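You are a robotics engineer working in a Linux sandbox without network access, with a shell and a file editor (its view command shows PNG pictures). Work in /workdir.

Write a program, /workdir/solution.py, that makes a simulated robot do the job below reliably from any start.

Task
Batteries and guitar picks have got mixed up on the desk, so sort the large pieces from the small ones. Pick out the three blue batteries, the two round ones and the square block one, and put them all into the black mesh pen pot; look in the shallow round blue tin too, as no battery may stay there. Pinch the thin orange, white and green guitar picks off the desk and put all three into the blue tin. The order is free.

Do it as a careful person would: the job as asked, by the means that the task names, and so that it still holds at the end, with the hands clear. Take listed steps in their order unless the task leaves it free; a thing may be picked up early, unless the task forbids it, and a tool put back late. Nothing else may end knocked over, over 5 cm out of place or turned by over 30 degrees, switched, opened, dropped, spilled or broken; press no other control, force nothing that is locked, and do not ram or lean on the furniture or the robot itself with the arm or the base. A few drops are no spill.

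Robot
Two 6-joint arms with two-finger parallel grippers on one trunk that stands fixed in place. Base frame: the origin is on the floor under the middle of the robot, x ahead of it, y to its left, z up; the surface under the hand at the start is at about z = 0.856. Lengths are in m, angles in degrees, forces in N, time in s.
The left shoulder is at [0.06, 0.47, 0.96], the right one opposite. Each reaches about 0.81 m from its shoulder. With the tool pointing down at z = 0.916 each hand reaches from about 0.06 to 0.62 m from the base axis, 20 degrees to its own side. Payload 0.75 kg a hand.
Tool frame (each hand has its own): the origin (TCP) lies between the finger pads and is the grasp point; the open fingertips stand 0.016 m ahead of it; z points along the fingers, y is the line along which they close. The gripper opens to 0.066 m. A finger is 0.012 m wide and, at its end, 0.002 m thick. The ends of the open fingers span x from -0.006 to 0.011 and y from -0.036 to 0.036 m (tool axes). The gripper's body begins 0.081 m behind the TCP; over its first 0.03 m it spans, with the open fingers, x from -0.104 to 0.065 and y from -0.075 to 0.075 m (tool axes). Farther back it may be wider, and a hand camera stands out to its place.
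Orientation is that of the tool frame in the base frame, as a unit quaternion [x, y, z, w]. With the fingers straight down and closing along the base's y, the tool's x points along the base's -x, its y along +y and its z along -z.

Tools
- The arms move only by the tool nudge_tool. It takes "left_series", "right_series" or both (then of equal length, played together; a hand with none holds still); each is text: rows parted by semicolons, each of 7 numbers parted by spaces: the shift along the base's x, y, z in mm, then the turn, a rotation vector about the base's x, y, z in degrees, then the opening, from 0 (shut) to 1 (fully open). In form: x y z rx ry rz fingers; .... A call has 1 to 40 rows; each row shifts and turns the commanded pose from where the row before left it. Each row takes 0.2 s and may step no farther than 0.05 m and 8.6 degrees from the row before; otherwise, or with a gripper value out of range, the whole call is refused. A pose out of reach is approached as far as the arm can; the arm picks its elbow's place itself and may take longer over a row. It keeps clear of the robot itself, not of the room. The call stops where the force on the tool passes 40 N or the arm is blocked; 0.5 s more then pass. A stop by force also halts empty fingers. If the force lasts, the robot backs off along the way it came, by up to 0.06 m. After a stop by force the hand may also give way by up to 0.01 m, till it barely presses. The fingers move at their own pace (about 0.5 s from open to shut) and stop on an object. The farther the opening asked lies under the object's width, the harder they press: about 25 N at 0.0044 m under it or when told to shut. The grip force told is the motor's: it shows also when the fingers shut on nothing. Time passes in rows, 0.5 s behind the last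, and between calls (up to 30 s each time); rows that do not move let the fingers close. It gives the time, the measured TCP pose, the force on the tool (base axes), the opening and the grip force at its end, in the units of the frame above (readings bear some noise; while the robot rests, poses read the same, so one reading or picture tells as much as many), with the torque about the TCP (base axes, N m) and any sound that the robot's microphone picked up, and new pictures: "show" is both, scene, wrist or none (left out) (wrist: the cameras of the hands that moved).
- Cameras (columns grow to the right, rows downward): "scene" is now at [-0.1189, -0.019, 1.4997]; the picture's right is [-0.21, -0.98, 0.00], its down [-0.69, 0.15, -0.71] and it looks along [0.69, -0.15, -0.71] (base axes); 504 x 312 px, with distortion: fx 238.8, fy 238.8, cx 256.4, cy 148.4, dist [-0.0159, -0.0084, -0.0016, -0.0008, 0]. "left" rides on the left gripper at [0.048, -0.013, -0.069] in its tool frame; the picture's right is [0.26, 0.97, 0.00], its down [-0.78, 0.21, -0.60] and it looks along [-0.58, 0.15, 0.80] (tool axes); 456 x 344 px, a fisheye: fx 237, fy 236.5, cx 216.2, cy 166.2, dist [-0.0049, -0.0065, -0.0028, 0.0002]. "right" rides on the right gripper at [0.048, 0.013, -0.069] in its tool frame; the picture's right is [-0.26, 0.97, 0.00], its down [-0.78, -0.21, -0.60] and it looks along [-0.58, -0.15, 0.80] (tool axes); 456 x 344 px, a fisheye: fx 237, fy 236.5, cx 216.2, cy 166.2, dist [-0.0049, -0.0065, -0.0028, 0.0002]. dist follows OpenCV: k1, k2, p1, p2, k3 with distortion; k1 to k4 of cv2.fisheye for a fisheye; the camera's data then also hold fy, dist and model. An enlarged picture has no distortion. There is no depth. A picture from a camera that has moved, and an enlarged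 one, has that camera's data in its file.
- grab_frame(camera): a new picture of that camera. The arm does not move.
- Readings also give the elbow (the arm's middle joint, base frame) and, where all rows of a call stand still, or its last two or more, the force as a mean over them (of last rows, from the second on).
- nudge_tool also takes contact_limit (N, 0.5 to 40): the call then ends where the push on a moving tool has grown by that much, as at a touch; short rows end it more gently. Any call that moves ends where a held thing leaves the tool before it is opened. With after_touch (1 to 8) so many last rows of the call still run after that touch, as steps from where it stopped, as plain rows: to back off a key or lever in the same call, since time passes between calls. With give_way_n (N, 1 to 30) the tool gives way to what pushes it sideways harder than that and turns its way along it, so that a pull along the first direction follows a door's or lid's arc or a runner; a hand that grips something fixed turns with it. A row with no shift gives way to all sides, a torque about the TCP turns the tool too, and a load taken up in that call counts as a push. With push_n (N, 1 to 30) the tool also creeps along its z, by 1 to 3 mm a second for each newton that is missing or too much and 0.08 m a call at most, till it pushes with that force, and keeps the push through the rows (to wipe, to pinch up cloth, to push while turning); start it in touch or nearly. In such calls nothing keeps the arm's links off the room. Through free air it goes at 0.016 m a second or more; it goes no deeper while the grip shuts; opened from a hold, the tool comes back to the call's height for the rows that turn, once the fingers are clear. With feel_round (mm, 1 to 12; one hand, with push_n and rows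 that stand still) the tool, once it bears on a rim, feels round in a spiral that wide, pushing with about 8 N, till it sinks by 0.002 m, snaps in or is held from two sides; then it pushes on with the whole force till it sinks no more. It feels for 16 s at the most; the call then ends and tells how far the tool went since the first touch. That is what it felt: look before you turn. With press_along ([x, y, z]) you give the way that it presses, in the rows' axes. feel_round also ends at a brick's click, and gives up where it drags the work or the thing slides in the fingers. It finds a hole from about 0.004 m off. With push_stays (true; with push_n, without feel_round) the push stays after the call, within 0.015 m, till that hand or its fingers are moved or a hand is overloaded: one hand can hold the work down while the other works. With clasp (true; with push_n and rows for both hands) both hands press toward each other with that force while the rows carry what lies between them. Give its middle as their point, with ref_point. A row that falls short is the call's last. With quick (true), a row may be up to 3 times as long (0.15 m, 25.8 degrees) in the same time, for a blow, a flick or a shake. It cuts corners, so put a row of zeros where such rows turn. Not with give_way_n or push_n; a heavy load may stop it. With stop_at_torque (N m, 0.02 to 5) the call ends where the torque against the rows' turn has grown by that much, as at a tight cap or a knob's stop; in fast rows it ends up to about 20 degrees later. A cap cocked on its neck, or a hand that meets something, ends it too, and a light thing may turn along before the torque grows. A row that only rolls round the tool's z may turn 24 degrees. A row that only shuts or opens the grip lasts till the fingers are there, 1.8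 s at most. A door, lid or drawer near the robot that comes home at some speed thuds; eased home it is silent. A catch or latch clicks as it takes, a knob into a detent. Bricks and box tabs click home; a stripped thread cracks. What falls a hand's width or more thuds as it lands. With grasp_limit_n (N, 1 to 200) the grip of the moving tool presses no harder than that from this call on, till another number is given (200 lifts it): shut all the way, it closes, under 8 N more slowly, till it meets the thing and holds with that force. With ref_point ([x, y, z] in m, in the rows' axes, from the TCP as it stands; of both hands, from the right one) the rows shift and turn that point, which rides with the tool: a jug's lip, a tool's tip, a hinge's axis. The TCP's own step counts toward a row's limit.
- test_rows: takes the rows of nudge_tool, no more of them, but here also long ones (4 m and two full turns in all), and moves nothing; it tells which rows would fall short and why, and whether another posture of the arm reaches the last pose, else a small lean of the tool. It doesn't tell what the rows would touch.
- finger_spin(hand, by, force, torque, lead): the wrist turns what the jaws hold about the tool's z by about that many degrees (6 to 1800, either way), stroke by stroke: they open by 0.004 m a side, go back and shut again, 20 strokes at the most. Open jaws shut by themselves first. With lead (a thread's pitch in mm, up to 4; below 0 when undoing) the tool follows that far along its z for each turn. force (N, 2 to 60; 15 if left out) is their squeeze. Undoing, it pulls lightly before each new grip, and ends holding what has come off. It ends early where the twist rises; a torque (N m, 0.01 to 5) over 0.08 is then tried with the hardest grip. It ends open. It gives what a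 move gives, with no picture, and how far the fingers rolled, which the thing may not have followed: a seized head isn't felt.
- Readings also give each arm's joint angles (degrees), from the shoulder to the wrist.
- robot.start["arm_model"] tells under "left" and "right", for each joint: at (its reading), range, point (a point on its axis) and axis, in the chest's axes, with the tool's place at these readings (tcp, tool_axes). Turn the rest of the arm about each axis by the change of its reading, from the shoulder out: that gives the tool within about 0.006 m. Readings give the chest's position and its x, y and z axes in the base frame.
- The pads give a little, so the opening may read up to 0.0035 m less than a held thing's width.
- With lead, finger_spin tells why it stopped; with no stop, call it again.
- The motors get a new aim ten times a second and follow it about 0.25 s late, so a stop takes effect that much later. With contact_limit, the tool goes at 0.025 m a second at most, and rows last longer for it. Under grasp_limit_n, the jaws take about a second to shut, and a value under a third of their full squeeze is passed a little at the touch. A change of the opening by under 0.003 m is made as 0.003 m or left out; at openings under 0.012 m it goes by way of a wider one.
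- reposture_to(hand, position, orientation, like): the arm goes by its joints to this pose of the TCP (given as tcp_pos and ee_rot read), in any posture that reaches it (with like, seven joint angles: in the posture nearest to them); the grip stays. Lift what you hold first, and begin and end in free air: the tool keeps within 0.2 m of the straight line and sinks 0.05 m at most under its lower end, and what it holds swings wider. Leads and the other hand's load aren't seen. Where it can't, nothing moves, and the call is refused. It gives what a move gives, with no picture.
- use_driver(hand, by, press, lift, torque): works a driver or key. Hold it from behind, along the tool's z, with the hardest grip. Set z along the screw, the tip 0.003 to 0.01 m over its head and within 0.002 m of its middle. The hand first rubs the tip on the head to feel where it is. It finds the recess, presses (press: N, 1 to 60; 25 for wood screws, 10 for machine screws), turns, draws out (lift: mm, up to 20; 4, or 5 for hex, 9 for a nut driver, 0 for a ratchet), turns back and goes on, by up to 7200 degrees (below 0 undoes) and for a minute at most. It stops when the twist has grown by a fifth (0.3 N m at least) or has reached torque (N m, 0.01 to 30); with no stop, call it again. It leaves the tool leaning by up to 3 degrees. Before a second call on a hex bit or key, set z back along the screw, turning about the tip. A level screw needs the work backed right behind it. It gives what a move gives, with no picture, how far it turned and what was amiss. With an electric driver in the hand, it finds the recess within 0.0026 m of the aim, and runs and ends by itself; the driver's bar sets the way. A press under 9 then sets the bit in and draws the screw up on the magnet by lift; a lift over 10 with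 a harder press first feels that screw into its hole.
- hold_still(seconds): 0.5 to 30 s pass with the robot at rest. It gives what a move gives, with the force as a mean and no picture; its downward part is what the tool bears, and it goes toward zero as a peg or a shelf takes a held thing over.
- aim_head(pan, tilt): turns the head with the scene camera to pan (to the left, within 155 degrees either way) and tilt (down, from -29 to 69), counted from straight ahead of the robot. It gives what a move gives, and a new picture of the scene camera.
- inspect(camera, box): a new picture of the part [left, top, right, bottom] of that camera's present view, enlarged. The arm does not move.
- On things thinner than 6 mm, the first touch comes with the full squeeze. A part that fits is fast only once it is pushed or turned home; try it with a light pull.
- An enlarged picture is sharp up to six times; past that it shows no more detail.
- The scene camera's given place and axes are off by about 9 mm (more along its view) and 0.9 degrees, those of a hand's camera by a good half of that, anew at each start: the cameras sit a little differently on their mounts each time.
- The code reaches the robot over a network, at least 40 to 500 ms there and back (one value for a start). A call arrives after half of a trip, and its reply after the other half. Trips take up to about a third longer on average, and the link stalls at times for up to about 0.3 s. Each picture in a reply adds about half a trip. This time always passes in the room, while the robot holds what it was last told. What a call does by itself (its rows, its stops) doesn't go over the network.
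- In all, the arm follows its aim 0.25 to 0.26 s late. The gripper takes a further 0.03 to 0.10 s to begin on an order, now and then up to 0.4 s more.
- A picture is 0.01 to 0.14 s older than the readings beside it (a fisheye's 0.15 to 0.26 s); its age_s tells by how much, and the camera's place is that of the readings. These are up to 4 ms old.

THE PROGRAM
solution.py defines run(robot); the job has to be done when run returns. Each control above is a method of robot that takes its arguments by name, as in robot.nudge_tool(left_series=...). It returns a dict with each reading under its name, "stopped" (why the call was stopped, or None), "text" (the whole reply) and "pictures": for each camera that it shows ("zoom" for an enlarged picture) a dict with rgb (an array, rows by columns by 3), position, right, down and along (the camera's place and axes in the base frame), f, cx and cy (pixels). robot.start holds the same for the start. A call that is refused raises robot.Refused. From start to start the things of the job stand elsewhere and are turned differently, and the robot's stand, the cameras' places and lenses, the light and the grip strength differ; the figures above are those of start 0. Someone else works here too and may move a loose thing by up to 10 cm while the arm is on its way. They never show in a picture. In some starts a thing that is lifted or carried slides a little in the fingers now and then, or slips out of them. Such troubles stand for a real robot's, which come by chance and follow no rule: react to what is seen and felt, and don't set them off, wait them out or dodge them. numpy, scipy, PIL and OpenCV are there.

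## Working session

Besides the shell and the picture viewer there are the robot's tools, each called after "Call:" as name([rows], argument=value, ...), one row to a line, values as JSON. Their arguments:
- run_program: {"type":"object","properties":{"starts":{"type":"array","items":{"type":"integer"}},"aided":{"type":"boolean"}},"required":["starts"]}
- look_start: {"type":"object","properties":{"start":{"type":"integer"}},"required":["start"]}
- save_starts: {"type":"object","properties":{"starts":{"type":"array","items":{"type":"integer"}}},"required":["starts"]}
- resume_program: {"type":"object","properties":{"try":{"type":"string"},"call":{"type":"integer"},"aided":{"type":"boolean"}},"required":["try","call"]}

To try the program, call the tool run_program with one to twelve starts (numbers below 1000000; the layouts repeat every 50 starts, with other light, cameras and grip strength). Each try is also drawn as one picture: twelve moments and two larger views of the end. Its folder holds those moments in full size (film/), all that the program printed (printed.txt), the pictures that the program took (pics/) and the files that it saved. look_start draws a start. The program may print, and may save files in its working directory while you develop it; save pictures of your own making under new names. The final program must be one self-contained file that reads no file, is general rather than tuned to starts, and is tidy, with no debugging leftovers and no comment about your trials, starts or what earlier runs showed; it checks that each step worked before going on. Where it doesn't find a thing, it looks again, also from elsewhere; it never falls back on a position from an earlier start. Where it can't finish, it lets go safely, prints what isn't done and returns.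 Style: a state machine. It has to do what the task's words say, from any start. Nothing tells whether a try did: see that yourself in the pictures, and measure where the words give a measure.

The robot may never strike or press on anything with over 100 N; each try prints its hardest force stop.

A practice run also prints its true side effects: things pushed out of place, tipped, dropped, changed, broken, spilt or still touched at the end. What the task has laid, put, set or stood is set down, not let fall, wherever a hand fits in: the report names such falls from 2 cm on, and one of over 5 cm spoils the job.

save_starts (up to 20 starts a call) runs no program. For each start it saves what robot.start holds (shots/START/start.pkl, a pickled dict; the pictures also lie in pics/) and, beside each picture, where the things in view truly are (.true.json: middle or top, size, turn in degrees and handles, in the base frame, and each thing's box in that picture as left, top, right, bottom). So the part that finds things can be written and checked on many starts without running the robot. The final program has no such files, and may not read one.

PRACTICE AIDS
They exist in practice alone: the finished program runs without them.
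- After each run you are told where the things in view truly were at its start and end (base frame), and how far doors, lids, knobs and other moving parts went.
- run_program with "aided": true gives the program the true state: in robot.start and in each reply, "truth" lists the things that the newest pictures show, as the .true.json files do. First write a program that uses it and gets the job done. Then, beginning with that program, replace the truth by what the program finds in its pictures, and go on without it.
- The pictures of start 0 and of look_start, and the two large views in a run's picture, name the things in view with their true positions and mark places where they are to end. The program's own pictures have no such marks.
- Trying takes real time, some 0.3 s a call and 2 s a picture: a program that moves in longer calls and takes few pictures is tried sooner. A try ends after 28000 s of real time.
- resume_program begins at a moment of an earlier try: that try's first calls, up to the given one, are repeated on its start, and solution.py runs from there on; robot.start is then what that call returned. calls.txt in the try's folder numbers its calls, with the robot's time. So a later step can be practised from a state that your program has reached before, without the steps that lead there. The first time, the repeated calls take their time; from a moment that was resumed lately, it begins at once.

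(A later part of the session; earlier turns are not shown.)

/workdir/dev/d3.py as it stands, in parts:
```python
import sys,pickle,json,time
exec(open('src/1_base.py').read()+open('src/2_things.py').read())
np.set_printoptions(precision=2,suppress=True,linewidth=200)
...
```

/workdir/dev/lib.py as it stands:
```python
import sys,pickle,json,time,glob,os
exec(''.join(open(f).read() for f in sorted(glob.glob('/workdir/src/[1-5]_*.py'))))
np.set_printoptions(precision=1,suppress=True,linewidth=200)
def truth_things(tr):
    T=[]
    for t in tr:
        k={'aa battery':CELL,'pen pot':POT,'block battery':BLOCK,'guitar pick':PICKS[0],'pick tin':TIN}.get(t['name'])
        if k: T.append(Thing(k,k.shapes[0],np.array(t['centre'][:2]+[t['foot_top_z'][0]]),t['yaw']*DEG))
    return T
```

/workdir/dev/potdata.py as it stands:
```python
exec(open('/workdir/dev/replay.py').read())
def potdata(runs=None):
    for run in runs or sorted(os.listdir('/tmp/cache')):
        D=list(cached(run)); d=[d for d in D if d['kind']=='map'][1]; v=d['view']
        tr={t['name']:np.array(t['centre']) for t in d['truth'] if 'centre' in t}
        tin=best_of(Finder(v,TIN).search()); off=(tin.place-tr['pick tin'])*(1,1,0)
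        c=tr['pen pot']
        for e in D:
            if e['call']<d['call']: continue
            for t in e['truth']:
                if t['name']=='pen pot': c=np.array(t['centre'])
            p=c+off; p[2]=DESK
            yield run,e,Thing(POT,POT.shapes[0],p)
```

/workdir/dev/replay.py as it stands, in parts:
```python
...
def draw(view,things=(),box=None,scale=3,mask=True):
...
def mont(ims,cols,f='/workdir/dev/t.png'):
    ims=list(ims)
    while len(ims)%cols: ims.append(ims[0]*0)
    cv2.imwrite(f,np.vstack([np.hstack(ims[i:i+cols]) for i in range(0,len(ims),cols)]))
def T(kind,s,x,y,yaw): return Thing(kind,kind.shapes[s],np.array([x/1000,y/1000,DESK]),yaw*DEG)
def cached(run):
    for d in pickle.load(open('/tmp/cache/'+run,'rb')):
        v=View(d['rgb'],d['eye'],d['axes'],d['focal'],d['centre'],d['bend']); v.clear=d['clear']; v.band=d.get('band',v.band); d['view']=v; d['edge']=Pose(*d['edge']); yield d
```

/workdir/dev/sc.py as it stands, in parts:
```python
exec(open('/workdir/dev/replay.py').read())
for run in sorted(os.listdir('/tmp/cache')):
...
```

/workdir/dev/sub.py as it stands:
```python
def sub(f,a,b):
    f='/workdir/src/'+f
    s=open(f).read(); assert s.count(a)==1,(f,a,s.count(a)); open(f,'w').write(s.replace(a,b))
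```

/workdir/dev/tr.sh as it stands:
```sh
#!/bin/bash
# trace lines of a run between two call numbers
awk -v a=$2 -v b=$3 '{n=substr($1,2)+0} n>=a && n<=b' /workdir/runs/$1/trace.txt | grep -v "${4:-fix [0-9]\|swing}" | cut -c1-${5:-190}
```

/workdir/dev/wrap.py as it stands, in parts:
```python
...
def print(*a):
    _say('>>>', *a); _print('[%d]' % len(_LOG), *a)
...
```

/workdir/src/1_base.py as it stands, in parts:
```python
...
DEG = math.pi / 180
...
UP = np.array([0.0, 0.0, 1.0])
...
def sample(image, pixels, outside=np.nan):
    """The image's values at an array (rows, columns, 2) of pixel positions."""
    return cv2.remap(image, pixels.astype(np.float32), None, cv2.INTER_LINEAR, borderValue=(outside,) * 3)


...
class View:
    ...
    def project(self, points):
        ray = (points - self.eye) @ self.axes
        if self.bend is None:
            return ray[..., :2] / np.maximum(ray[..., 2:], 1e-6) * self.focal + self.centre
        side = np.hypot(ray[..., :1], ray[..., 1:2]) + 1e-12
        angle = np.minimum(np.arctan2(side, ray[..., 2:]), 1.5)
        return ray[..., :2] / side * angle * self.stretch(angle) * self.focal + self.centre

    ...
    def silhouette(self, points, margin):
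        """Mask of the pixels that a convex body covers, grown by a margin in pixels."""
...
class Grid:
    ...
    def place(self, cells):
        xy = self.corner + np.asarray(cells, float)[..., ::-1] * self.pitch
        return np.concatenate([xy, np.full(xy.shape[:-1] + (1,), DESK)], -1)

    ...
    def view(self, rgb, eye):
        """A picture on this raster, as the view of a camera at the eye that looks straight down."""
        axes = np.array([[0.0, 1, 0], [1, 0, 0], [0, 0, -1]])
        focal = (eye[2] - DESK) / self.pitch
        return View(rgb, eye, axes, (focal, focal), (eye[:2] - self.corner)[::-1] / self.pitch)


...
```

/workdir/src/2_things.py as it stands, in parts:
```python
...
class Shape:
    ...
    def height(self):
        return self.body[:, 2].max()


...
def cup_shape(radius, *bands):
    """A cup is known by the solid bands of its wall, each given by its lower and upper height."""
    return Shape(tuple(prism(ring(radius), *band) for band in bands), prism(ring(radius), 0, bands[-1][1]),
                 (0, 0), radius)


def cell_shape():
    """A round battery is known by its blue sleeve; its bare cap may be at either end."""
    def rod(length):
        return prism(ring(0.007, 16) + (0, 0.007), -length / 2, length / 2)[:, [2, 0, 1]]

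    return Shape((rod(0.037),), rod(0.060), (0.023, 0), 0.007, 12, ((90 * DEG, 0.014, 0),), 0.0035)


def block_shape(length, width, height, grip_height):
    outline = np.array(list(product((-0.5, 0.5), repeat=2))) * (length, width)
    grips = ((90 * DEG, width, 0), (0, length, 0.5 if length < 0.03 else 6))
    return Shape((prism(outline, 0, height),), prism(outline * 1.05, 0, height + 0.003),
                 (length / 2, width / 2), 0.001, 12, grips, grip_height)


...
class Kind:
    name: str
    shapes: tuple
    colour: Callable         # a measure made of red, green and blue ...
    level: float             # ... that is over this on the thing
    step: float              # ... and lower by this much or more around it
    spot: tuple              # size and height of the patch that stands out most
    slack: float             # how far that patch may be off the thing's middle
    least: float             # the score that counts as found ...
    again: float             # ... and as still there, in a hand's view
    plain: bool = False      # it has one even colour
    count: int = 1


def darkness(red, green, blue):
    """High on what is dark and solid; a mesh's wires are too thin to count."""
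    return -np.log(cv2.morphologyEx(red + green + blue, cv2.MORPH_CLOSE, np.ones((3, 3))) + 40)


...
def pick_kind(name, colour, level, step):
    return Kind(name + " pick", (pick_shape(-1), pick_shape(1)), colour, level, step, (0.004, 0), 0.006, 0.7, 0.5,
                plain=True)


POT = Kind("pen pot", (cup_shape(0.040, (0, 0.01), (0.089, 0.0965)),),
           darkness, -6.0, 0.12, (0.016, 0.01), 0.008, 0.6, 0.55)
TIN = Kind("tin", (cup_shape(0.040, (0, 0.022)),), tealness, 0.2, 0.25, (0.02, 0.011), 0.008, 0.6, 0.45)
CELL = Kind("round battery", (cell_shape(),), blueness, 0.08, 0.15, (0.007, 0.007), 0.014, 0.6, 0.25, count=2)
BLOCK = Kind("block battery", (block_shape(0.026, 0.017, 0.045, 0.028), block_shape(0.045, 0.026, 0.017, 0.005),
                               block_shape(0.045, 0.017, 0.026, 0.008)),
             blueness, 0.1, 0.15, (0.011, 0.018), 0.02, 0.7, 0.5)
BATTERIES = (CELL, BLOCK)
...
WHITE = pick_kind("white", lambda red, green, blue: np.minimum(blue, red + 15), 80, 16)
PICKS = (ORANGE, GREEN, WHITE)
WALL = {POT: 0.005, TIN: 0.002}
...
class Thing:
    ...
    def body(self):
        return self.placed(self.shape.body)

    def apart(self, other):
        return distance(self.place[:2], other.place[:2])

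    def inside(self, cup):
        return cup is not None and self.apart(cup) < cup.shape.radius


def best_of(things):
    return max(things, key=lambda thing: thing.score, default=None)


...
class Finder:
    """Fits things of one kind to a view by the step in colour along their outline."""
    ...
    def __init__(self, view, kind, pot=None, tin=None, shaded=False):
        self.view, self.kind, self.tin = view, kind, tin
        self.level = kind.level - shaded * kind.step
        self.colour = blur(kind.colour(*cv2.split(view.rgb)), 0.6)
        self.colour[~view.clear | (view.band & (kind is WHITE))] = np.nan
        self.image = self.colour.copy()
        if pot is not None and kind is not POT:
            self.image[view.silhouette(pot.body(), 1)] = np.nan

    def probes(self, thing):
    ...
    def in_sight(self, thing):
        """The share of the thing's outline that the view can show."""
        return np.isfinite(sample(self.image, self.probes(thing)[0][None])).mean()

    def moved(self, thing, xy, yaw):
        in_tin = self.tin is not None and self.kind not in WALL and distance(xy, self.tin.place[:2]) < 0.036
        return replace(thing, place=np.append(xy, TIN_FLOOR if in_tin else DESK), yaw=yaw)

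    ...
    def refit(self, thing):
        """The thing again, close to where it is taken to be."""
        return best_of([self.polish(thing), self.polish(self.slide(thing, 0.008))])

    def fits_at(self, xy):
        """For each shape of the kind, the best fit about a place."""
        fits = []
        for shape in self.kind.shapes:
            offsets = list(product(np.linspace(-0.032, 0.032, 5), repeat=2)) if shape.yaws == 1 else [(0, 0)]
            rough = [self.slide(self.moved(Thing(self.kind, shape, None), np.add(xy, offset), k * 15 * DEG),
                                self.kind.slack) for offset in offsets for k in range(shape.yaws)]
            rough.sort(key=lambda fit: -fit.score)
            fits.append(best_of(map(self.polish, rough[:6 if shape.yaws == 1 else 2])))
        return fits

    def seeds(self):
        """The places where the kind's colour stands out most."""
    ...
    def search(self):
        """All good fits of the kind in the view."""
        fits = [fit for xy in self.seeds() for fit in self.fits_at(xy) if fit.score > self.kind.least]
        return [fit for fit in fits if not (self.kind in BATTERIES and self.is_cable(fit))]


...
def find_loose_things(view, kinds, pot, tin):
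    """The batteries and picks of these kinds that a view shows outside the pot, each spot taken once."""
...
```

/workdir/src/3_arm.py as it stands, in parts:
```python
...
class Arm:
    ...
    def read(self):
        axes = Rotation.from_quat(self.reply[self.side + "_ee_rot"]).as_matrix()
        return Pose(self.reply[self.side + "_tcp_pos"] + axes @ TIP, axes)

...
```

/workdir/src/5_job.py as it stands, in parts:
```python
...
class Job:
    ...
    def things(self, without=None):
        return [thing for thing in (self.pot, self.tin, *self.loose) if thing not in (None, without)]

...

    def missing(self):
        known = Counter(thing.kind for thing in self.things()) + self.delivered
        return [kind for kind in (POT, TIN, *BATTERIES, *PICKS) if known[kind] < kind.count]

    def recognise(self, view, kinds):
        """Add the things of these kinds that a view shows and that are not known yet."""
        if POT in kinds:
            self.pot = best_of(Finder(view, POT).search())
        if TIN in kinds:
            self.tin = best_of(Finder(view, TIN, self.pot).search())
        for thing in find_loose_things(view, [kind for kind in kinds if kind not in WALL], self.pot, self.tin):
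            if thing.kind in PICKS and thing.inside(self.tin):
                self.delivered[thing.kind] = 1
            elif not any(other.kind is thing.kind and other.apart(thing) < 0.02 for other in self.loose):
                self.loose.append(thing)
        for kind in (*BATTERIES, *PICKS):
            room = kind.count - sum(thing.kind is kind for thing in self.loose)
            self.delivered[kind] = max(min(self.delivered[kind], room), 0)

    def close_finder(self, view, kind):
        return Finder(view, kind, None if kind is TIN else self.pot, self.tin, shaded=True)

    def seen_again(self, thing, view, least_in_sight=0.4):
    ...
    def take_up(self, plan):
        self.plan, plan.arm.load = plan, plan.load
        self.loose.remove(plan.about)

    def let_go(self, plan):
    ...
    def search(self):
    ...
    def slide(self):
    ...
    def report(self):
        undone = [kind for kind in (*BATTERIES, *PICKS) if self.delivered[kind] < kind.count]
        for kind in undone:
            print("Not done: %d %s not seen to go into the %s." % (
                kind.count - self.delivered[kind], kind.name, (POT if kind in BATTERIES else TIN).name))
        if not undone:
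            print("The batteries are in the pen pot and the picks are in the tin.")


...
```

```bash
cd /workdir && cat dev/sub.py && python - <<'EOF'
import sys; sys.path.insert(0,'dev')
from sub import sub
f='src/2_things.py'
sub(f,'''    """High on what is dark and solid; a mesh's wires are too thin to count."""
    return -np.log(cv2.morphologyEx(red + green + blue, cv2.MORPH_CLOSE, np.ones((3, 3))) + 40)''',
'''    """High on what is solid and black, or blue like the pot's contents; a mesh's wires are too thin to count."""
    return -np.log(cv2.morphologyEx(red, cv2.MORPH_CLOSE, np.ones((3, 3))) + 15)''')
sub(f,'''POT = Kind("pen pot", (cup_shape(0.040, (0, 0.01), (0.089, 0.0965)),),
           darkness, -6.0, 0.12, (0.016, 0.01), 0.008, 0.6, 0.55)
TIN = Kind("tin", (cup_shape(0.040, (0, 0.022)),), tealness, 0.2, 0.25, (0.02, 0.011), 0.008, 0.6, 0.45)
CELL = Kind("round battery", (cell_shape(),), blueness, 0.08, 0.15, (0.007, 0.007), 0.014, 0.6, 0.25, count=2)
BLOCK = Kind("block battery", (block_shape(0.026, 0.017, 0.045, 0.028), block_shape(0.045, 0.026, 0.017, 0.005),
                               block_shape(0.045, 0.017, 0.026, 0.008)),
             blueness, 0.1, 0.15, (0.011, 0.018), 0.02, 0.7, 0.5)''',
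'''MAP_SCALES = (1, 0.985, 1.015)      # the head camera's height is not known any better
POT = Kind("pen pot", tuple(cup_shape(0.0404 * scale, (0, 0.01), (0.0905 * scale, 0.0982 * scale))
                            for scale in MAP_SCALES), darkness, -5.0, 0.15, 0.57, 0.5)
TIN = Kind("tin", (cup_shape(0.040, (0, 0.022)),), tealness, 0.2, 0.25, 0.6, 0.45)
CELL = Kind("round battery", (cell_shape(),), blueness, 0.08, 0.15, 0.6, 0.25, (0.007, 0.007), 0.014, count=2)
BLOCK = Kind("block battery", (block_shape(0.026, 0.017, 0.045, 0.028), block_shape(0.045, 0.026, 0.017, 0.005),
                               block_shape(0.045, 0.017, 0.026, 0.008)),
             blueness, 0.1, 0.15, 0.7, 0.5, (0.011, 0.018), 0.02)''')
sub(f,'''    spot: tuple              # size and height of the patch that stands out most
    slack: float             # how far that patch may be off the thing's middle
    least: float             # the score that counts as found ...
    again: float             # ... and as still there, in a hand's view
''','''    least: float             # the score that counts as found ...
    again: float             # ... and as still there, in a hand's view
    spot: tuple = None       # size and height of the patch that stands out most; a cup is sought by its rings
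    slack: float = 0.01      # how far that patch may be off the thing's middle
''')
sub(f,'''colour, level, step, (0.004, 0), 0.006, 0.7, 0.5,''','''colour, level, step, 0.7, 0.5, (0.004, 0), 0.006,''')
sub(f,'''        if pot is not None and kind is not POT:
            self.image[view.silhouette(pot.body(), 1)] = np.nan
''','''        in_the_way = tin if kind is POT else None if kind is TIN else pot
        if in_the_way is not None:
            self.image[view.silhouette(in_the_way.body(), 1)] = np.nan
''')
sub(f,'''            offsets = list(product(np.linspace(-0.032, 0.032, 5), repeat=2)) if shape.yaws == 1 else [(0, 0)]
            rough = [self.slide(self.moved(Thing(self.kind, shape, None), np.add(xy, offset), k * 15 * DEG),
                                self.kind.slack) for offset in offsets for k in range(shape.yaws)]
            rough.sort(key=lambda fit: -fit.score)
            fits.append(best_of(map(self.polish, rough[:6 if shape.yaws == 1 else 2])))
        return fits
''','''            rough = [self.slide(self.moved(Thing(self.kind, shape, None), xy, k * 15 * DEG), self.kind.slack)
                     for k in range(shape.yaws)]
            rough.sort(key=lambda fit: -fit.score)
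            fits.append(best_of(map(self.polish, rough[:2])))
        return fits

    def ring_seeds(self):
        """The places where a cup's bands stand out most, each as a ring at its own height."""
        shape, points = self.kind.shapes[0], self.SEED_POINTS
        beyond = np.hypot(*np.mgrid[-26:27, -26:27]) * self.SEED_PITCH - shape.radius
        on, around = np.exp(-((beyond + 0.0015) / 0.002) ** 2), np.exp(-((beyond - 0.006) / 0.003) ** 2)
        stands_out = 0
        for face in shape.faces:
            plan = sample(self.image, self.view.project(points + UP * face[:, 2].mean()))
            stands_out += cv2.filter2D(np.nan_to_num(plan, nan=self.kind.level), -1,
                                       on / on.sum() - around / around.sum())
        peaks = stands_out == cv2.dilate(stands_out, np.ones((11, 11)))
        return points[peaks][np.argsort(-stands_out[peaks])[:2], :2]
''')
sub(f,'''        fits = [fit for xy in self.seeds() for fit in self.fits_at(xy) if fit.score > self.kind.least]
''','''        seeds = self.seeds() if self.kind.spot else self.ring_seeds()
        fits = [fit for xy in seeds for fit in self.fits_at(xy) if fit.score > self.kind.least]
''')
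f='src/5_job.py'
sub(f,'''    def missing(self):
        known = Counter(thing.kind for thing in self.things()) + self.delivered
        return [kind for kind in (POT, TIN, *BATTERIES, *PICKS) if known[kind] < kind.count]

    def recognise(self, view, kinds):
        """Add the things of these kinds that a view shows and that are not known yet."""
        if POT in kinds:
            self.pot = best_of(Finder(view, POT).search())
        if TIN in kinds:
            self.tin = best_of(Finder(view, TIN, self.pot).search())
        for thing in find_loose_things(view, [kind for kind in kinds if kind not in WALL], self.pot, self.tin):
            if thing.kind in PICKS and thing.inside(self.tin):
                self.delivered[thing.kind] = 1
            elif not any(other.kind is thing.kind and other.apart(thing) < 0.02 for other in self.loose):
                self.loose.append(thing)
        for kind in (*BATTERIES, *PICKS):
            room = kind.count - sum(thing.kind is kind for thing in self.loose)
            self.delivered[kind] = max(min(self.delivered[kind], room), 0)

    def close_finder(self, view, kind):
        return Finder(view, kind, None if kind is TIN else self.pot, self.tin, shaded=True)
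''','''    def done(self, kind):
        """How many of a kind are in their cup; one that is seen to lie outside it does not count."""
        return max(min(self.delivered[kind], kind.count - sum(thing.kind is kind for thing in self.loose)), 0)

    def missing(self):
        known = Counter(thing.kind for thing in self.things()) + self.delivered
        return [kind for kind in (POT, TIN, *BATTERIES, *PICKS) if known[kind] < kind.count]

    def recognise(self, view, kinds):
        """Add the things of these kinds that a view shows; one more than is missing has to fit very well."""
        if TIN in kinds:
            self.tin = best_of(Finder(view, TIN).search())
        if POT in kinds:
            self.pot = best_of(Finder(view, POT, None, self.tin).search())
        for thing in find_loose_things(view, [kind for kind in kinds if kind not in WALL], self.pot, self.tin):
            kind = thing.kind
            if kind in PICKS and thing.inside(self.tin):
                self.delivered[kind] = 1
            elif (self.pot and (kind in self.missing() or thing.score > kind.least + 0.15)
                  and not any(other.kind is kind and other.apart(thing) < 0.02 for other in self.loose)):
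                self.loose.append(thing)

    def close_finder(self, view, kind):
        return Finder(view, kind, self.pot, self.tin, shaded=True)
''')
sub(f,'''        self.plan, plan.arm.load = plan, plan.load
        self.loose.remove(plan.about)''','''        self.plan, plan.arm.load = plan, plan.load
        self.delivered[plan.about.kind] = self.done(plan.about.kind)
        self.loose.remove(plan.about)''')
sub(f,'''        undone = [kind for kind in (*BATTERIES, *PICKS) if self.delivered[kind] < kind.count]
        for kind in undone:
            print("Not done: %d %s not seen to go into the %s." % (
                kind.count - self.delivered[kind], kind.name,''','''        undone = [kind for kind in (*BATTERIES, *PICKS) if self.done(kind) < kind.count]
        for kind in undone:
            print("Not done: %d %s not seen to go into the %s." % (
                kind.count - self.done(kind), kind.name,''')
EOF
dev/tr.sh 025_start11 126 134
```

```text
def sub(f,a,b):
    f='/workdir/src/'+f
    s=open(f).read(); assert s.count(a)==1,(f,a,s.count(a)); open(f,'w').write(s.replace(a,b))
[126]   l glide tip [307.7  43.1  10.2] err [ 1.7  0.  -4.9] rot [ 1.1 -0.4  0.1] F [  0.2  -0.1 -10.3] w 6.2
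[127]   l glide tip [303.4  43.8  38.6] err [-2.6  0.7  0.5] rot [ 0.2 -0.   0.1] F [  4.4 -11.4  -4.3] w 40.3
[127]     lies white0(300.9,47.2,180;0.97) -> white0(302.6,49.9,178;1.00) over 12.2
[127]     seen tin0(431.7,1.2,0;0.95) -> unseen
[127] == CHOOSE t=377
[127]     white0(302.6,49.9,178;1.00) left c-1.7 lean60 roll-60 st424 z9 op44 goal None over 12.2
[127] == PINCH t=377
[129]   l travel tip [292.1  57.1  78.8] err [8.5 7.4 0.1] rot [ 2.3 -1.2  3.3] F [0.  1.4 4.7] w 44.4
[130]   l glide tip [271.5  49.8  28.1] err [1.7 0.2 1.3] rot [-0.2 -0.7  0.4] F [ 0.3 -1.5  5.2] w 44.4
[130]     seen white0(302.6,49.9,178;1.00) -> white0(303.6,48.9,194;0.78)
[131]   l glide tip [287.2  50.3  15.9] err [-0.7  0.6 -0.3] rot [-0.   0.1 -0.2] F [-1.4  2.2  5.5] w 44.4
[131]     seen white0(302.6,49.9,178;1.00) -> None
[132]   l glide tip [282.9  46.5  73.5] err [-0.7 -3.2 -5.3] rot [ 0.4  0.1 -0.2] F [ 0.  -0.8 -9.1] w 44.4
[132] == SURVEY t=399
[134]   l travel tip [353.8 468.7 253.5] err [ 3.8 -1.3  9.5] rot [-0.5  1.8  1.4] F [ 1.7 -0.8 -8. ] w 44.4Traceback (most recent call last):
  File "<stdin>", line 4, in <module>
  File "/workdir/dev/sub.py", line 3, in sub
    s=open(f).read(); assert s.count(a)==1,(f,a,s.count(a)); open(f,'w').write(s.replace(a,b))
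      ~~~~^^^
FileNotFoundError: [Errno 2] No such file or directory: '/workdir/src/src/2_things.py'
```

```bash
cd /workdir && cat > dev/sub.py <<'EOF'
import os
def sub(f,a,b):
    f='/workdir/src/'+os.path.basename(f)
    s=open(f).read(); assert s.count(a)==1,(f,a,s.count(a)); open(f,'w').write(s.replace(a,b))
EOF
python - <<'EOF'
import sys; sys.path.insert(0,'dev')
from sub import sub
f='2_things.py'
sub(f,'''    """High on what is dark and solid; a mesh's wires are too thin to count."""
    return -np.log(cv2.morphologyEx(red + green + blue, cv2.MORPH_CLOSE, np.ones((3, 3))) + 40)''',
'''    """High on what is solid and black, or blue like the pot's contents; a mesh's wires are too thin to count."""
    return -np.log(cv2.morphologyEx(red, cv2.MORPH_CLOSE, np.ones((3, 3))) + 15)''')
sub(f,'''POT = Kind("pen pot", (cup_shape(0.040, (0, 0.01), (0.089, 0.0965)),),
           darkness, -6.0, 0.12, (0.016, 0.01), 0.008, 0.6, 0.55)
TIN = Kind("tin", (cup_shape(0.040, (0, 0.022)),), tealness, 0.2, 0.25, (0.02, 0.011), 0.008, 0.6, 0.45)
CELL = Kind("round battery", (cell_shape(),), blueness, 0.08, 0.15, (0.007, 0.007), 0.014, 0.6, 0.25, count=2)
BLOCK = Kind("block battery", (block_shape(0.026, 0.017, 0.045, 0.028), block_shape(0.045, 0.026, 0.017, 0.005),
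                               block_shape(0.045, 0.017, 0.026, 0.008)),
             blueness, 0.1, 0.15, (0.011, 0.018), 0.02, 0.7, 0.5)''',
'''MAP_SCALES = (1, 0.985, 1.015)      # the head camera's height is not known any better
POT = Kind("pen pot", tuple(cup_shape(0.0404 * scale, (0, 0.01), (0.0905 * scale, 0.0982 * scale))
                            for scale in MAP_SCALES), darkness, -5.0, 0.15, 0.57, 0.5)
TIN = Kind("tin", (cup_shape(0.040, (0, 0.022)),), tealness, 0.2, 0.25, 0.6, 0.45)
CELL = Kind("round battery", (cell_shape(),), blueness, 0.08, 0.15, 0.6, 0.25, (0.007, 0.007), 0.014, count=2)
BLOCK = Kind("block battery", (block_shape(0.026, 0.017, 0.045, 0.028), block_shape(0.045, 0.026, 0.017, 0.005),
                               block_shape(0.045, 0.017, 0.026, 0.008)),
             blueness, 0.1, 0.15, 0.7, 0.5, (0.011, 0.018), 0.02)''')
sub(f,'''    spot: tuple              # size and height of the patch that stands out most
    slack: float             # how far that patch may be off the thing's middle
    least: float             # the score that counts as found ...
    again: float             # ... and as still there, in a hand's view
''','''    least: float             # the score that counts as found ...
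    again: float             # ... and as still there, in a hand's view
    spot: tuple = None       # size and height of the patch that stands out most; a cup is sought by its rings
    slack: float = 0.01      # how far that patch may be off the thing's middle
''')
sub(f,'''colour, level, step, (0.004, 0), 0.006, 0.7, 0.5,''','''colour, level, step, 0.7, 0.5, (0.004, 0), 0.006,''')
sub(f,'''        if pot is not None and kind is not POT:
            self.image[view.silhouette(pot.body(), 1)] = np.nan
''','''        in_the_way = tin if kind is POT else None if kind is TIN else pot
        if in_the_way is not None:
            self.image[view.silhouette(in_the_way.body(), 1)] = np.nan
''')
sub(f,'''            offsets = list(product(np.linspace(-0.032, 0.032, 5), repeat=2)) if shape.yaws == 1 else [(0, 0)]
            rough = [self.slide(self.moved(Thing(self.kind, shape, None), np.add(xy, offset), k * 15 * DEG),
                                self.kind.slack) for offset in offsets for k in range(shape.yaws)]
            rough.sort(key=lambda fit: -fit.score)
            fits.append(best_of(map(self.polish, rough[:6 if shape.yaws == 1 else 2])))
        return fits
''','''            rough = [self.slide(self.moved(Thing(self.kind, shape, None), xy, k * 15 * DEG), self.kind.slack)
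                     for k in range(shape.yaws)]
            rough.sort(key=lambda fit: -fit.score)
            fits.append(best_of(map(self.polish, rough[:2])))
        return fits

    def ring_seeds(self):
        """The places where a cup's bands stand out most, each as a ring at its own height."""
        shape, points = self.kind.shapes[0], self.SEED_POINTS
        beyond = np.hypot(*np.mgrid[-26:27, -26:27]) * self.SEED_PITCH - shape.radius
        on, around = np.exp(-((beyond + 0.0015) / 0.002) ** 2), np.exp(-((beyond - 0.006) / 0.003) ** 2)
        stands_out = 0
        for face in shape.faces:
            plan = sample(self.image, self.view.project(points + UP * face[:, 2].mean()))
            stands_out += cv2.filter2D(np.nan_to_num(plan, nan=self.kind.level), -1,
                                       on / on.sum() - around / around.sum())
        peaks = stands_out == cv2.dilate(stands_out, np.ones((11, 11)))
        return points[peaks][np.argsort(-stands_out[peaks])[:2], :2]
''')
sub(f,'''        fits = [fit for xy in self.seeds() for fit in self.fits_at(xy) if fit.score > self.kind.least]
''','''        seeds = self.seeds() if self.kind.spot else self.ring_seeds()
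        fits = [fit for xy in seeds for fit in self.fits_at(xy) if fit.score > self.kind.least]
''')
f='5_job.py'
sub(f,'''    def missing(self):
        known = Counter(thing.kind for thing in self.things()) + self.delivered
        return [kind for kind in (POT, TIN, *BATTERIES, *PICKS) if known[kind] < kind.count]

    def recognise(self, view, kinds):
        """Add the things of these kinds that a view shows and that are not known yet."""
        if POT in kinds:
            self.pot = best_of(Finder(view, POT).search())
        if TIN in kinds:
            self.tin = best_of(Finder(view, TIN, self.pot).search())
        for thing in find_loose_things(view, [kind for kind in kinds if kind not in WALL], self.pot, self.tin):
            if thing.kind in PICKS and thing.inside(self.tin):
                self.delivered[thing.kind] = 1
            elif not any(other.kind is thing.kind and other.apart(thing) < 0.02 for other in self.loose):
                self.loose.append(thing)
        for kind in (*BATTERIES, *PICKS):
            room = kind.count - sum(thing.kind is kind for thing in self.loose)
            self.delivered[kind] = max(min(self.delivered[kind], room), 0)

    def close_finder(self, view, kind):
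        return Finder(view, kind, None if kind is TIN else self.pot, self.tin, shaded=True)
''','''    def done(self, kind):
        """How many of a kind are in their cup; one that is seen to lie outside it does not count."""
        return max(min(self.delivered[kind], kind.count - sum(thing.kind is kind for thing in self.loose)), 0)

    def missing(self):
        known = Counter(thing.kind for thing in self.things()) + self.delivered
        return [kind for kind in (POT, TIN, *BATTERIES, *PICKS) if known[kind] < kind.count]

    def recognise(self, view, kinds):
        """Add the things of these kinds that a view shows; one more than is missing has to fit very well."""
        if TIN in kinds:
            self.tin = best_of(Finder(view, TIN).search())
        if POT in kinds:
            self.pot = best_of(Finder(view, POT, None, self.tin).search())
        for thing in find_loose_things(view, [kind for kind in kinds if kind not in WALL], self.pot, self.tin):
            kind = thing.kind
            if kind in PICKS and thing.inside(self.tin):
                self.delivered[kind] = 1
            elif (self.pot and (kind in self.missing() or thing.score > kind.least + 0.15)
                  and not any(other.kind is kind and other.apart(thing) < 0.02 for other in self.loose)):
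                self.loose.append(thing)

    def close_finder(self, view, kind):
        return Finder(view, kind, self.pot, self.tin, shaded=True)
''')
sub(f,'''        self.plan, plan.arm.load = plan, plan.load
        self.loose.remove(plan.about)''','''        self.plan, plan.arm.load = plan, plan.load
        self.delivered[plan.about.kind] = self.done(plan.about.kind)
        self.loose.remove(plan.about)''')
sub(f,'''        undone = [kind for kind in (*BATTERIES, *PICKS) if self.delivered[kind] < kind.count]
        for kind in undone:
            print("Not done: %d %s not seen to go into the %s." % (
                kind.count - self.delivered[kind], kind.name,''','''        undone = [kind for kind in (*BATTERIES, *PICKS) if self.done(kind) < kind.count]
        for kind in undone:
            print("Not done: %d %s not seen to go into the %s." % (
                kind.count - self.done(kind), kind.name,''')
EOF
cat > dev/v3.py <<'EOF'
exec(open('/workdir/dev/replay.py').read())
ims=[]
for e in cached('025_start11'):
    if e['call'] in (127,130,131,132,162,163,164,165):
        t=T(WHITE,0,302.6,49.9,178); v=e['view']
        F=Finder(v,WHITE,shaded=True); f=F.refit(t)
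        im=draw(v,[t],scale=3,box=(v.project(t.place),70),mask=False); cv2.putText(im,'%d %.2f %.2f'%(e['call'],f.score,F.in_sight(t)),(5,20),0,0.6,(0,255,255),2); ims.append(im)
mont(ims,3)
EOF
python dev/v3.py
```

```text
(no output)
```

View /workdir/dev/t.png

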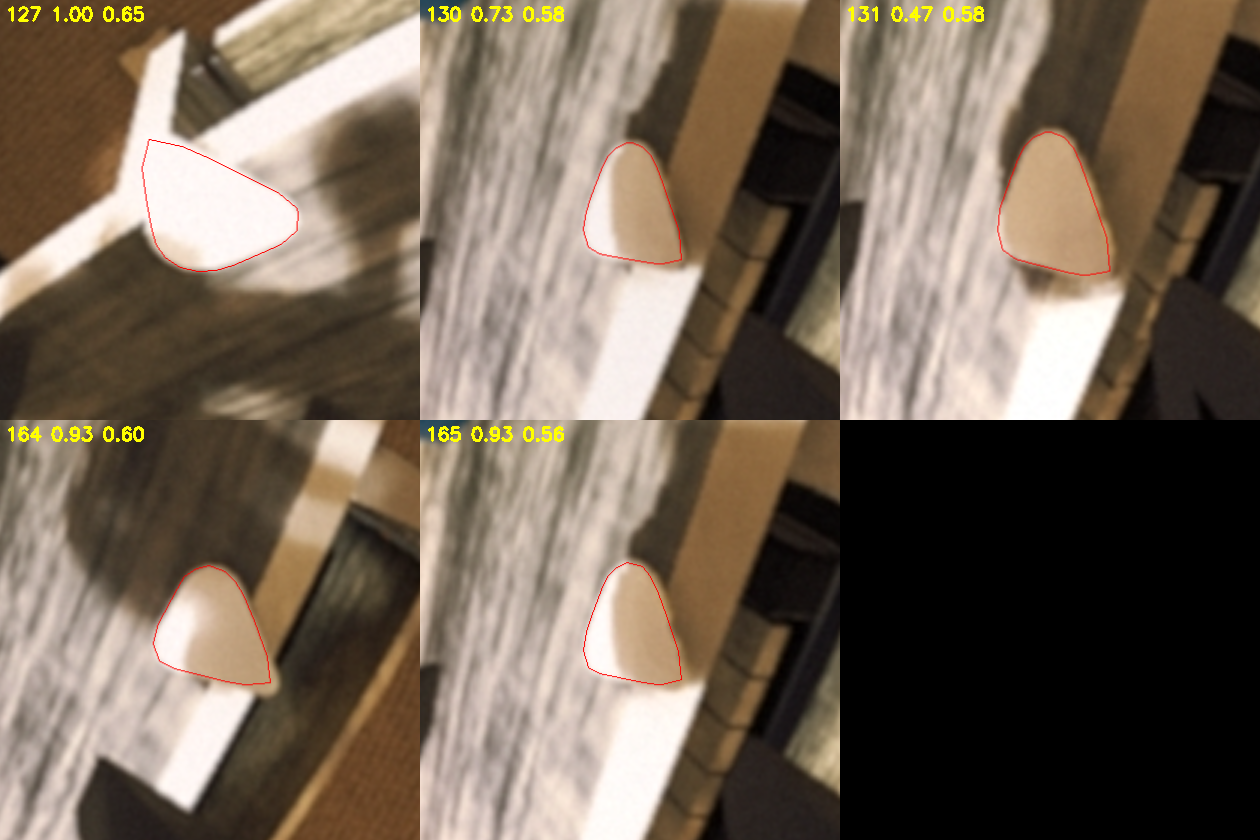

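```bash
cd /workdir && cat > dev/r8.py <<'EOF'
exec(open('/workdir/dev/potdata.py').read())
last=None;R=[]
for run,e,pot in potdata(sys.argv[1:]):
    if e['kind']!='map' or last==(run,e['call']): continue
    last=(run,e['call']); v=e['view']; t0=time.time()
    T_=Finder(v,TIN).search(); tin=best_of(T_); P=Finder(v,POT,None,tin).search(); p=best_of(P)
    L=find_loose_things(v,(*BATTERIES,*PICKS),p,tin)
    print(run[2:],e['call'],'tin %.2f/%d'%(tin.score,len(T_)),'pot %.2f %.0f'%(p.score,p.apart(pot)*1000),['%.2f'%q.score for q in P if q.apart(p)>0.02],' '.join('%s%s%.2f'%(t.kind.name[0],'*' if t.inside(tin) else '',t.score) for t in L))
EOF
python dev/r8.py
```

```text
9_start4 0 tin 0.95/1 pot 0.88 2 [] w1.00 g0.98 o0.97 r*0.86 b0.72 r0.72
9_start5 0 tin 0.94/1 pot 0.81 1 [] b0.98 w1.00 o0.99 g0.99 r0.97 r*0.81
9_start6 0 tin 0.94/1 pot 0.80 2 [] b0.96 o0.99 w0.99 g0.99 r*0.84 r0.83
9_start7 0 tin 0.93/1 pot 0.96 3 [] b0.93 w1.00 o0.99 g0.97 r0.90 r*0.81
3_start0 23 tin 0.95/1 pot 0.80 1 [] b0.98 w1.00 g0.99 o0.97 r0.96 r*0.82
3_start0 189 tin 0.95/1 pot 0.78 1 [] g*0.97 o*0.71
3_start1 22 tin 0.91/1 pot 0.87 2 [] b0.97 w1.00 g0.97 o0.92 r0.87 r*0.86
3_start1 68 tin 0.90/1 pot 0.87 1 [] b0.98 w1.00 g0.96 o0.92
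3_start1 130 tin 0.90/1 pot 0.76 2 [] w*1.00 g0.99 o0.92
3_start1 168 tin 0.91/1 pot 0.76 3 [] o0.94 w*0.89 g*0.74
3_start1 207 tin 0.90/1 pot 0.76 2 [] o*0.99
3_start2 23 tin 0.94/1 pot 0.86 2 [] b0.99 w1.00 g0.99 r0.99 o0.93 r*0.83
3_start2 40 tin 0.94/1 pot 0.86 2 [] b0.99 w1.00 g0.99 r0.99 o0.93
3_start2 51 tin 0.94/1 pot 0.87 2 [] b0.99 w1.00 g0.99 r0.99 o0.93
3_start2 76 tin 0.94/1 pot 0.85 2 [] b0.99 w1.00 g0.99 o0.93
3_start2 87 tin 0.94/1 pot 0.85 2 [] b0.99 w1.00 g0.99 o0.93
3_start2 128 tin 0.94/1 pot 0.77 1 [] w1.00 g0.99 o0.93
3_start2 171 tin 0.94/1 pot 0.77 1 [] w*1.00 g0.99 o0.96
3_start2 209 tin 0.94/1 pot 0.77 1 [] g*0.96 o0.96
3_start2 221 tin 0.94/1 pot 0.77 1 [] g*0.96 o0.96
3_start2 236 tin 0.94/1 pot 0.77 1 [] g*0.96 o0.96
3_start2 248 tin 0.94/1 pot 0.77 1 [] g*0.96 o0.96
3_start3 23 tin 0.95/1 pot 0.81 2 [] b0.95 w1.00 o0.99 r0.98 g0.98 r*0.84
3_start3 86 tin 0.95/1 pot 0.77 1 [] w1.00 o0.99 g0.98
3_start3 182 tin 0.94/1 pot 0.73 1 [] w*1.00 g*0.92
4_start1 22 tin 0.91/1 pot 0.87 2 [] b0.97 w1.00 g0.97 o0.92 r0.87 r*0.86
4_start10 23 tin 0.92/1 pot 0.80 2 [] b0.97 w1.00 g0.97 o0.95 r0.93 r*0.84
4_start2 25 tin 0.93/1 pot 0.85 3 [] b0.99 w1.00 g0.99 r0.99 o0.93 r*0.83
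5_start10 23 tin 0.93/1 pot 0.79 2 [] b0.97 w1.00 g0.97 o0.96 r0.93 r*0.84
5_start10 158 tin 0.92/1 pot 0.76 3 [] o*1.00 g0.99 w*0.96
5_start10 189 tin 0.93/1 pot 0.76 3 [] o*1.00 g*0.94
5_start11 23 tin 0.93/1 pot 0.80 4 [] b0.99 w1.00 o0.97 g0.96 r0.92 r*0.82Traceback (most recent call last):
  File "/workdir/dev/r8.py", line 8, in <module>
    print(run[2:],e['call'],'tin %.2f/%d'%(tin.score,len(T_)),'pot %.2f %.0f'%(p.score,p.apart(pot)*1000),['%.2f'%q.score for q in P if q.apart(p)>0.02],' '.join('%s%s%.2f'%(t.kind.name[0],'*' if t.inside(tin) else '',t.score) for t in L))
                                           ^^^^^^^^^
AttributeError: 'NoneType' object has no attribute 'score'
```

```bash
cd /workdir && cat > dev/v4.py <<'EOF'
exec(open('/workdir/dev/potdata.py').read())
ims=[]
for run,e,pot in potdata(['025_start11','025_start6']):
    if e['kind']!='map' or e['call']<20: continue
    v=e['view']; tin=best_of(Finder(v,TIN).search()); F=Finder(v,POT,None,tin); S=F.ring_seeds()
    fits=F.fits_at(S[0]); print(run,e['call'],(S-pot.place[:2])[0]*1000,[('%.2f'%f.score,(f.place-pot.place)[:2]*1000) for f in fits],['%.2f'%F.refit(replace(pot,shape=s)).score for s in POT.shapes])
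    ims.append(draw(v,[best_of(fits)],scale=2,box=(v.project(pot.place+UP*.05),110)))
mont(ims,4)
EOF
python dev/v4.py
```

```text
025_start11 23 [4.8 0.5] [('0.77', array([3.5, 0.5])), ('0.60', array([3.4, 1.3])), ('0.80', array([3.9, 0.8]))] ['0.77', '0.60', '0.80']
025_start11 140 [-99.2  -3.5] [('0.53', array([-95.5,  -2.8])), ('0.48', array([-95.5,  -2.3])), ('0.45', array([-94.5,  -2.2]))] ['0.68', '0.55', '0.74']
025_start11 152 [9.8 1.5] [('0.76', array([4.5, 0.6])), ('0.54', array([5.5, 0.6])), ('0.79', array([4.7, 0.3]))] ['0.76', '0.55', '0.78']
025_start11 224 [9.8 1.5] [('0.75', array([4.5, 0.6])), ('0.53', array([5.5, 0.6])), ('0.78', array([4.7, 0.3]))] ['0.75', '0.54', '0.78']
025_start6 25 [-1.1 -0.3] [('0.80', array([ 0.5, -1. ])), ('0.77', array([ 0.7, -0. ])), ('0.80', array([-0.7, -0.7]))] ['0.80', '0.77', '0.80']
025_start6 180 [-1.1 -0.3] [('0.63', array([2.1, 1. ])), ('0.62', array([0.6, 1.4])), ('0.61', array([-0.2,  1.1]))] ['0.63', '0.62', '0.61']
```

View /workdir/dev/t.png

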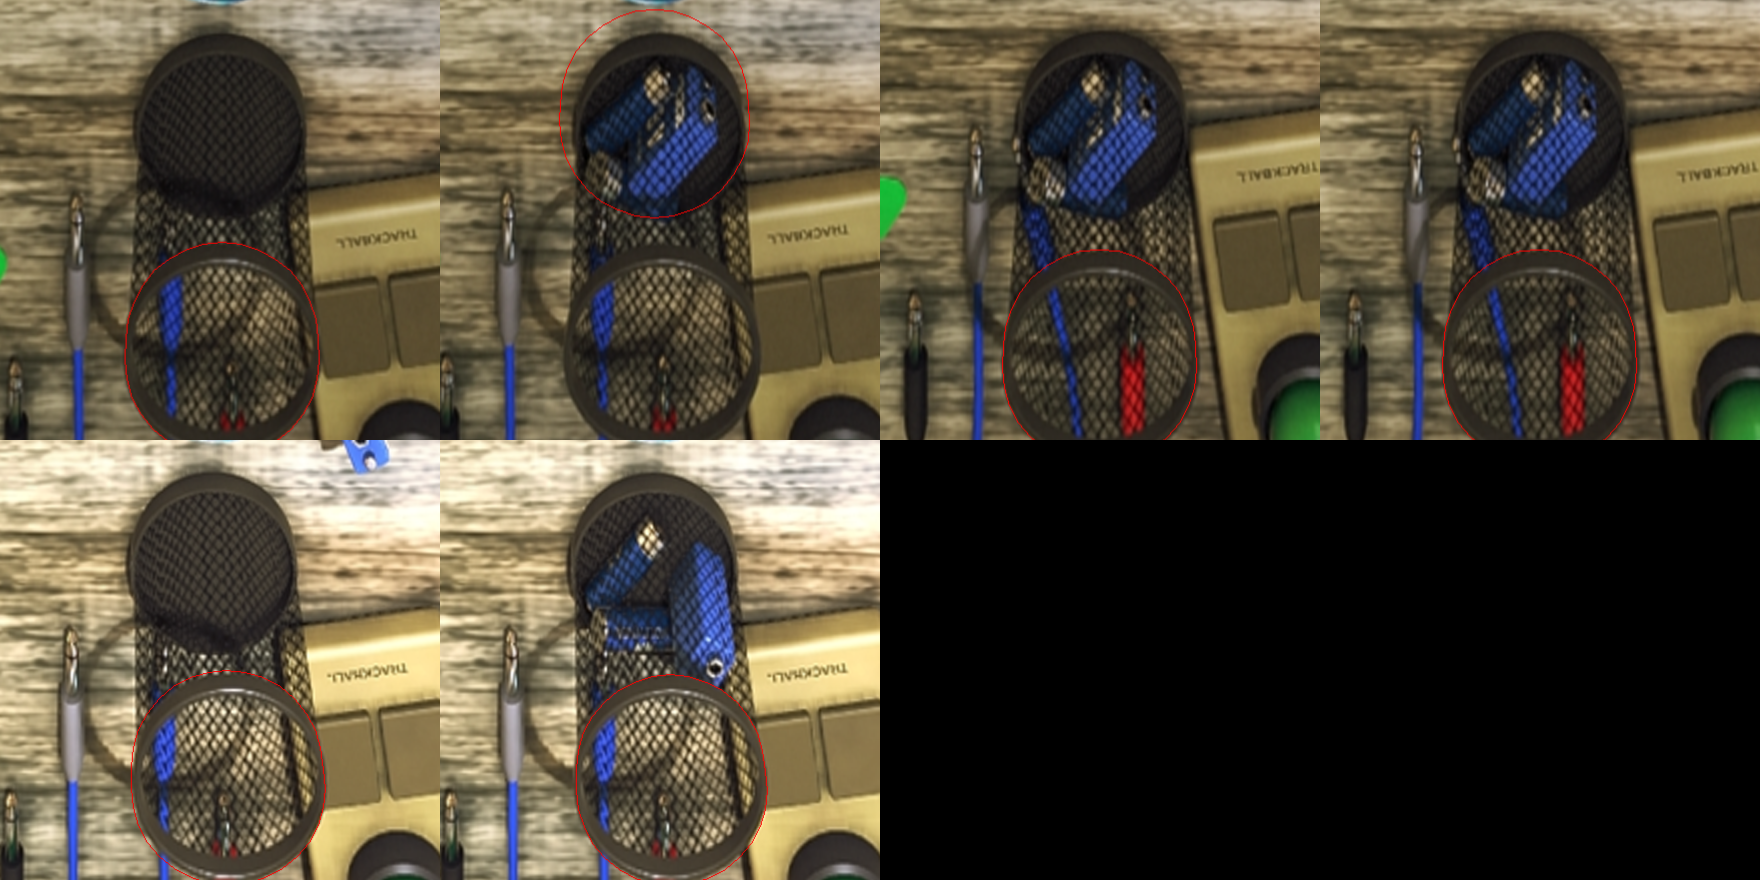

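```bash
cd /workdir && cat > dev/v4.py <<'EOF'
exec(open('/workdir/dev/potdata.py').read())
for run,e,pot in potdata(['025_start11']):
    if e['kind']!='map' or e['call']!=140: continue
    v=e['view']; F=Finder(v,TIN); S=F.ring_seeds(); print(S*1000,[(f.score,f.place*1000) for s in S for f in F.fits_at(s)])
    tin=best_of(F.search()); F=Finder(v,POT,None,tin); S=F.ring_seeds(); print(S*1000,pot.place*1000,[(round(f.score,2),f.place*1000) for s in S for f in F.fits_at(s)])
EOF
python dev/v4.py
```

```text
[[738. -38.]
 [738.  50.]] [(0.3124786376953125, array([744.9, -35.1, 856. ])), (0.14494270601899567, array([735.1,  50. , 856. ]))]
[[448.   0.]
 [360.   2.]] [547.2   3.5 856. ] [(0.53, array([451.7,   0.7, 856. ])), (0.48, array([451.7,   1.2, 856. ])), (0.45, array([452.7,   1.3, 856. ])), (0.45, array([361.2,   0.9, 856. ])), (0.49, array([362.3,  -0.3, 856. ])), (0.4, array([359.3,   2.7, 856. ]))]
```

```bash
cd /workdir && python - <<'EOF'
import sys; sys.path.insert(0,'dev')
from sub import sub
f='2_things.py'
sub(f,'tealness, 0.2, 0.25, 0.6, 0.45)','tealness, 0.2, 0.25, 0.6, 0.45, (0.02, 0.011), 0.024)')
sub(f,'a cup is sought by its rings','the pot is sought by its rings')
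sub(f,'''            stands_out += cv2.filter2D(np.nan_to_num(plan, nan=self.kind.level), -1,
                                       on / on.sum() - around / around.sum())''','''            stands_out += cv2.filter2D(np.nan_to_num(plan, nan=self.kind.level), -1,
                                       on / on.sum() - around / around.sum(), borderType=cv2.BORDER_REPLICATE)''')
sub(f,'[:2], :2]','[:3], :2]')
sub(f,'darkness, -5.0, 0.15, 0.57, 0.5)','darkness, -5.0, 0.15, 0.55, 0.5)')
EOF
python dev/r8.py | awk '{print $1,$2,$4,$6,$7,$8,$9,$10,$11,$12,$13,$14}' | tail -22; python dev/r8.py | awk '{print $4}' | sort | uniq -c | tr '\n' ' '
```

```text
4_start1 22 0.91/1 0.87 2 [] b0.97 w1.00 g0.97 o0.92 r0.87 r*0.86
4_start10 23 0.92/1 0.80 2 [] b0.97 w1.00 g0.97 o0.95 r0.93 r*0.84
4_start2 25 0.93/1 0.85 2 [] b0.99 w1.00 g0.99 r0.99 o0.93 r*0.83
5_start10 23 0.93/1 0.79 2 [] b0.97 w1.00 g0.97 o0.96 r0.93 r*0.84
5_start10 158 0.92/1 0.76 3 [] o*1.00 g0.99 w*0.96   
5_start10 189 0.92/1 0.76 3 [] o*1.00 g*0.94    
5_start11 23 0.93/1 0.80 4 ['0.57'] b0.99 w1.00 o0.97 g0.96 r0.92 r*0.82
5_start11 140 0.93/1 0.74 4 [] w1.00 o*1.00 g0.96   
5_start11 152 0.93/1 0.79 5 [] w1.00 o*1.00 g0.96   
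5_start11 224 0.92/1 0.78 5 [] g*0.94 w*0.76    
5_start2 23 0.93/1 0.86 2 [] b0.99 w1.00 r0.99 g0.99 o0.93 r*0.83
5_start2 151 0.93/1 0.77 1 [] g1.00 o*1.00 w*0.87   
5_start2 186 0.93/1 0.78 1 [] g*0.98     
5_start4 25 0.95/1 0.86 2 [] b0.94 w1.00 o0.98 g0.98 r*0.85 r0.73
5_start4 71 0.95/1 0.87 2 [] w1.00 o0.98 g0.98 b0.73  
5_start4 142 0.95/1 0.90 3 [] w*1.00 o0.99 g0.98   
5_start4 174 0.95/1 0.90 3 [] g0.99 o*0.99 w*0.73   
5_start4 208 0.95/1 0.90 2 [] o*0.80     
5_start5 23 0.92/1 0.81 1 [] b0.97 w1.00 o0.98 g0.98 r0.96 r*0.82
5_start5 179 0.92/1 0.74 2 []      
5_start6 25 0.94/1 0.80 1 [] b0.95 w0.99 o0.99 g0.98 r*0.86 r0.82
5_start6 180 0.93/1 0.63 2 [] g*0.98     
      3 0.90/1       3 0.91/1       6 0.92/1      10 0.93/1      15 0.94/1      10 0.95/1 
```

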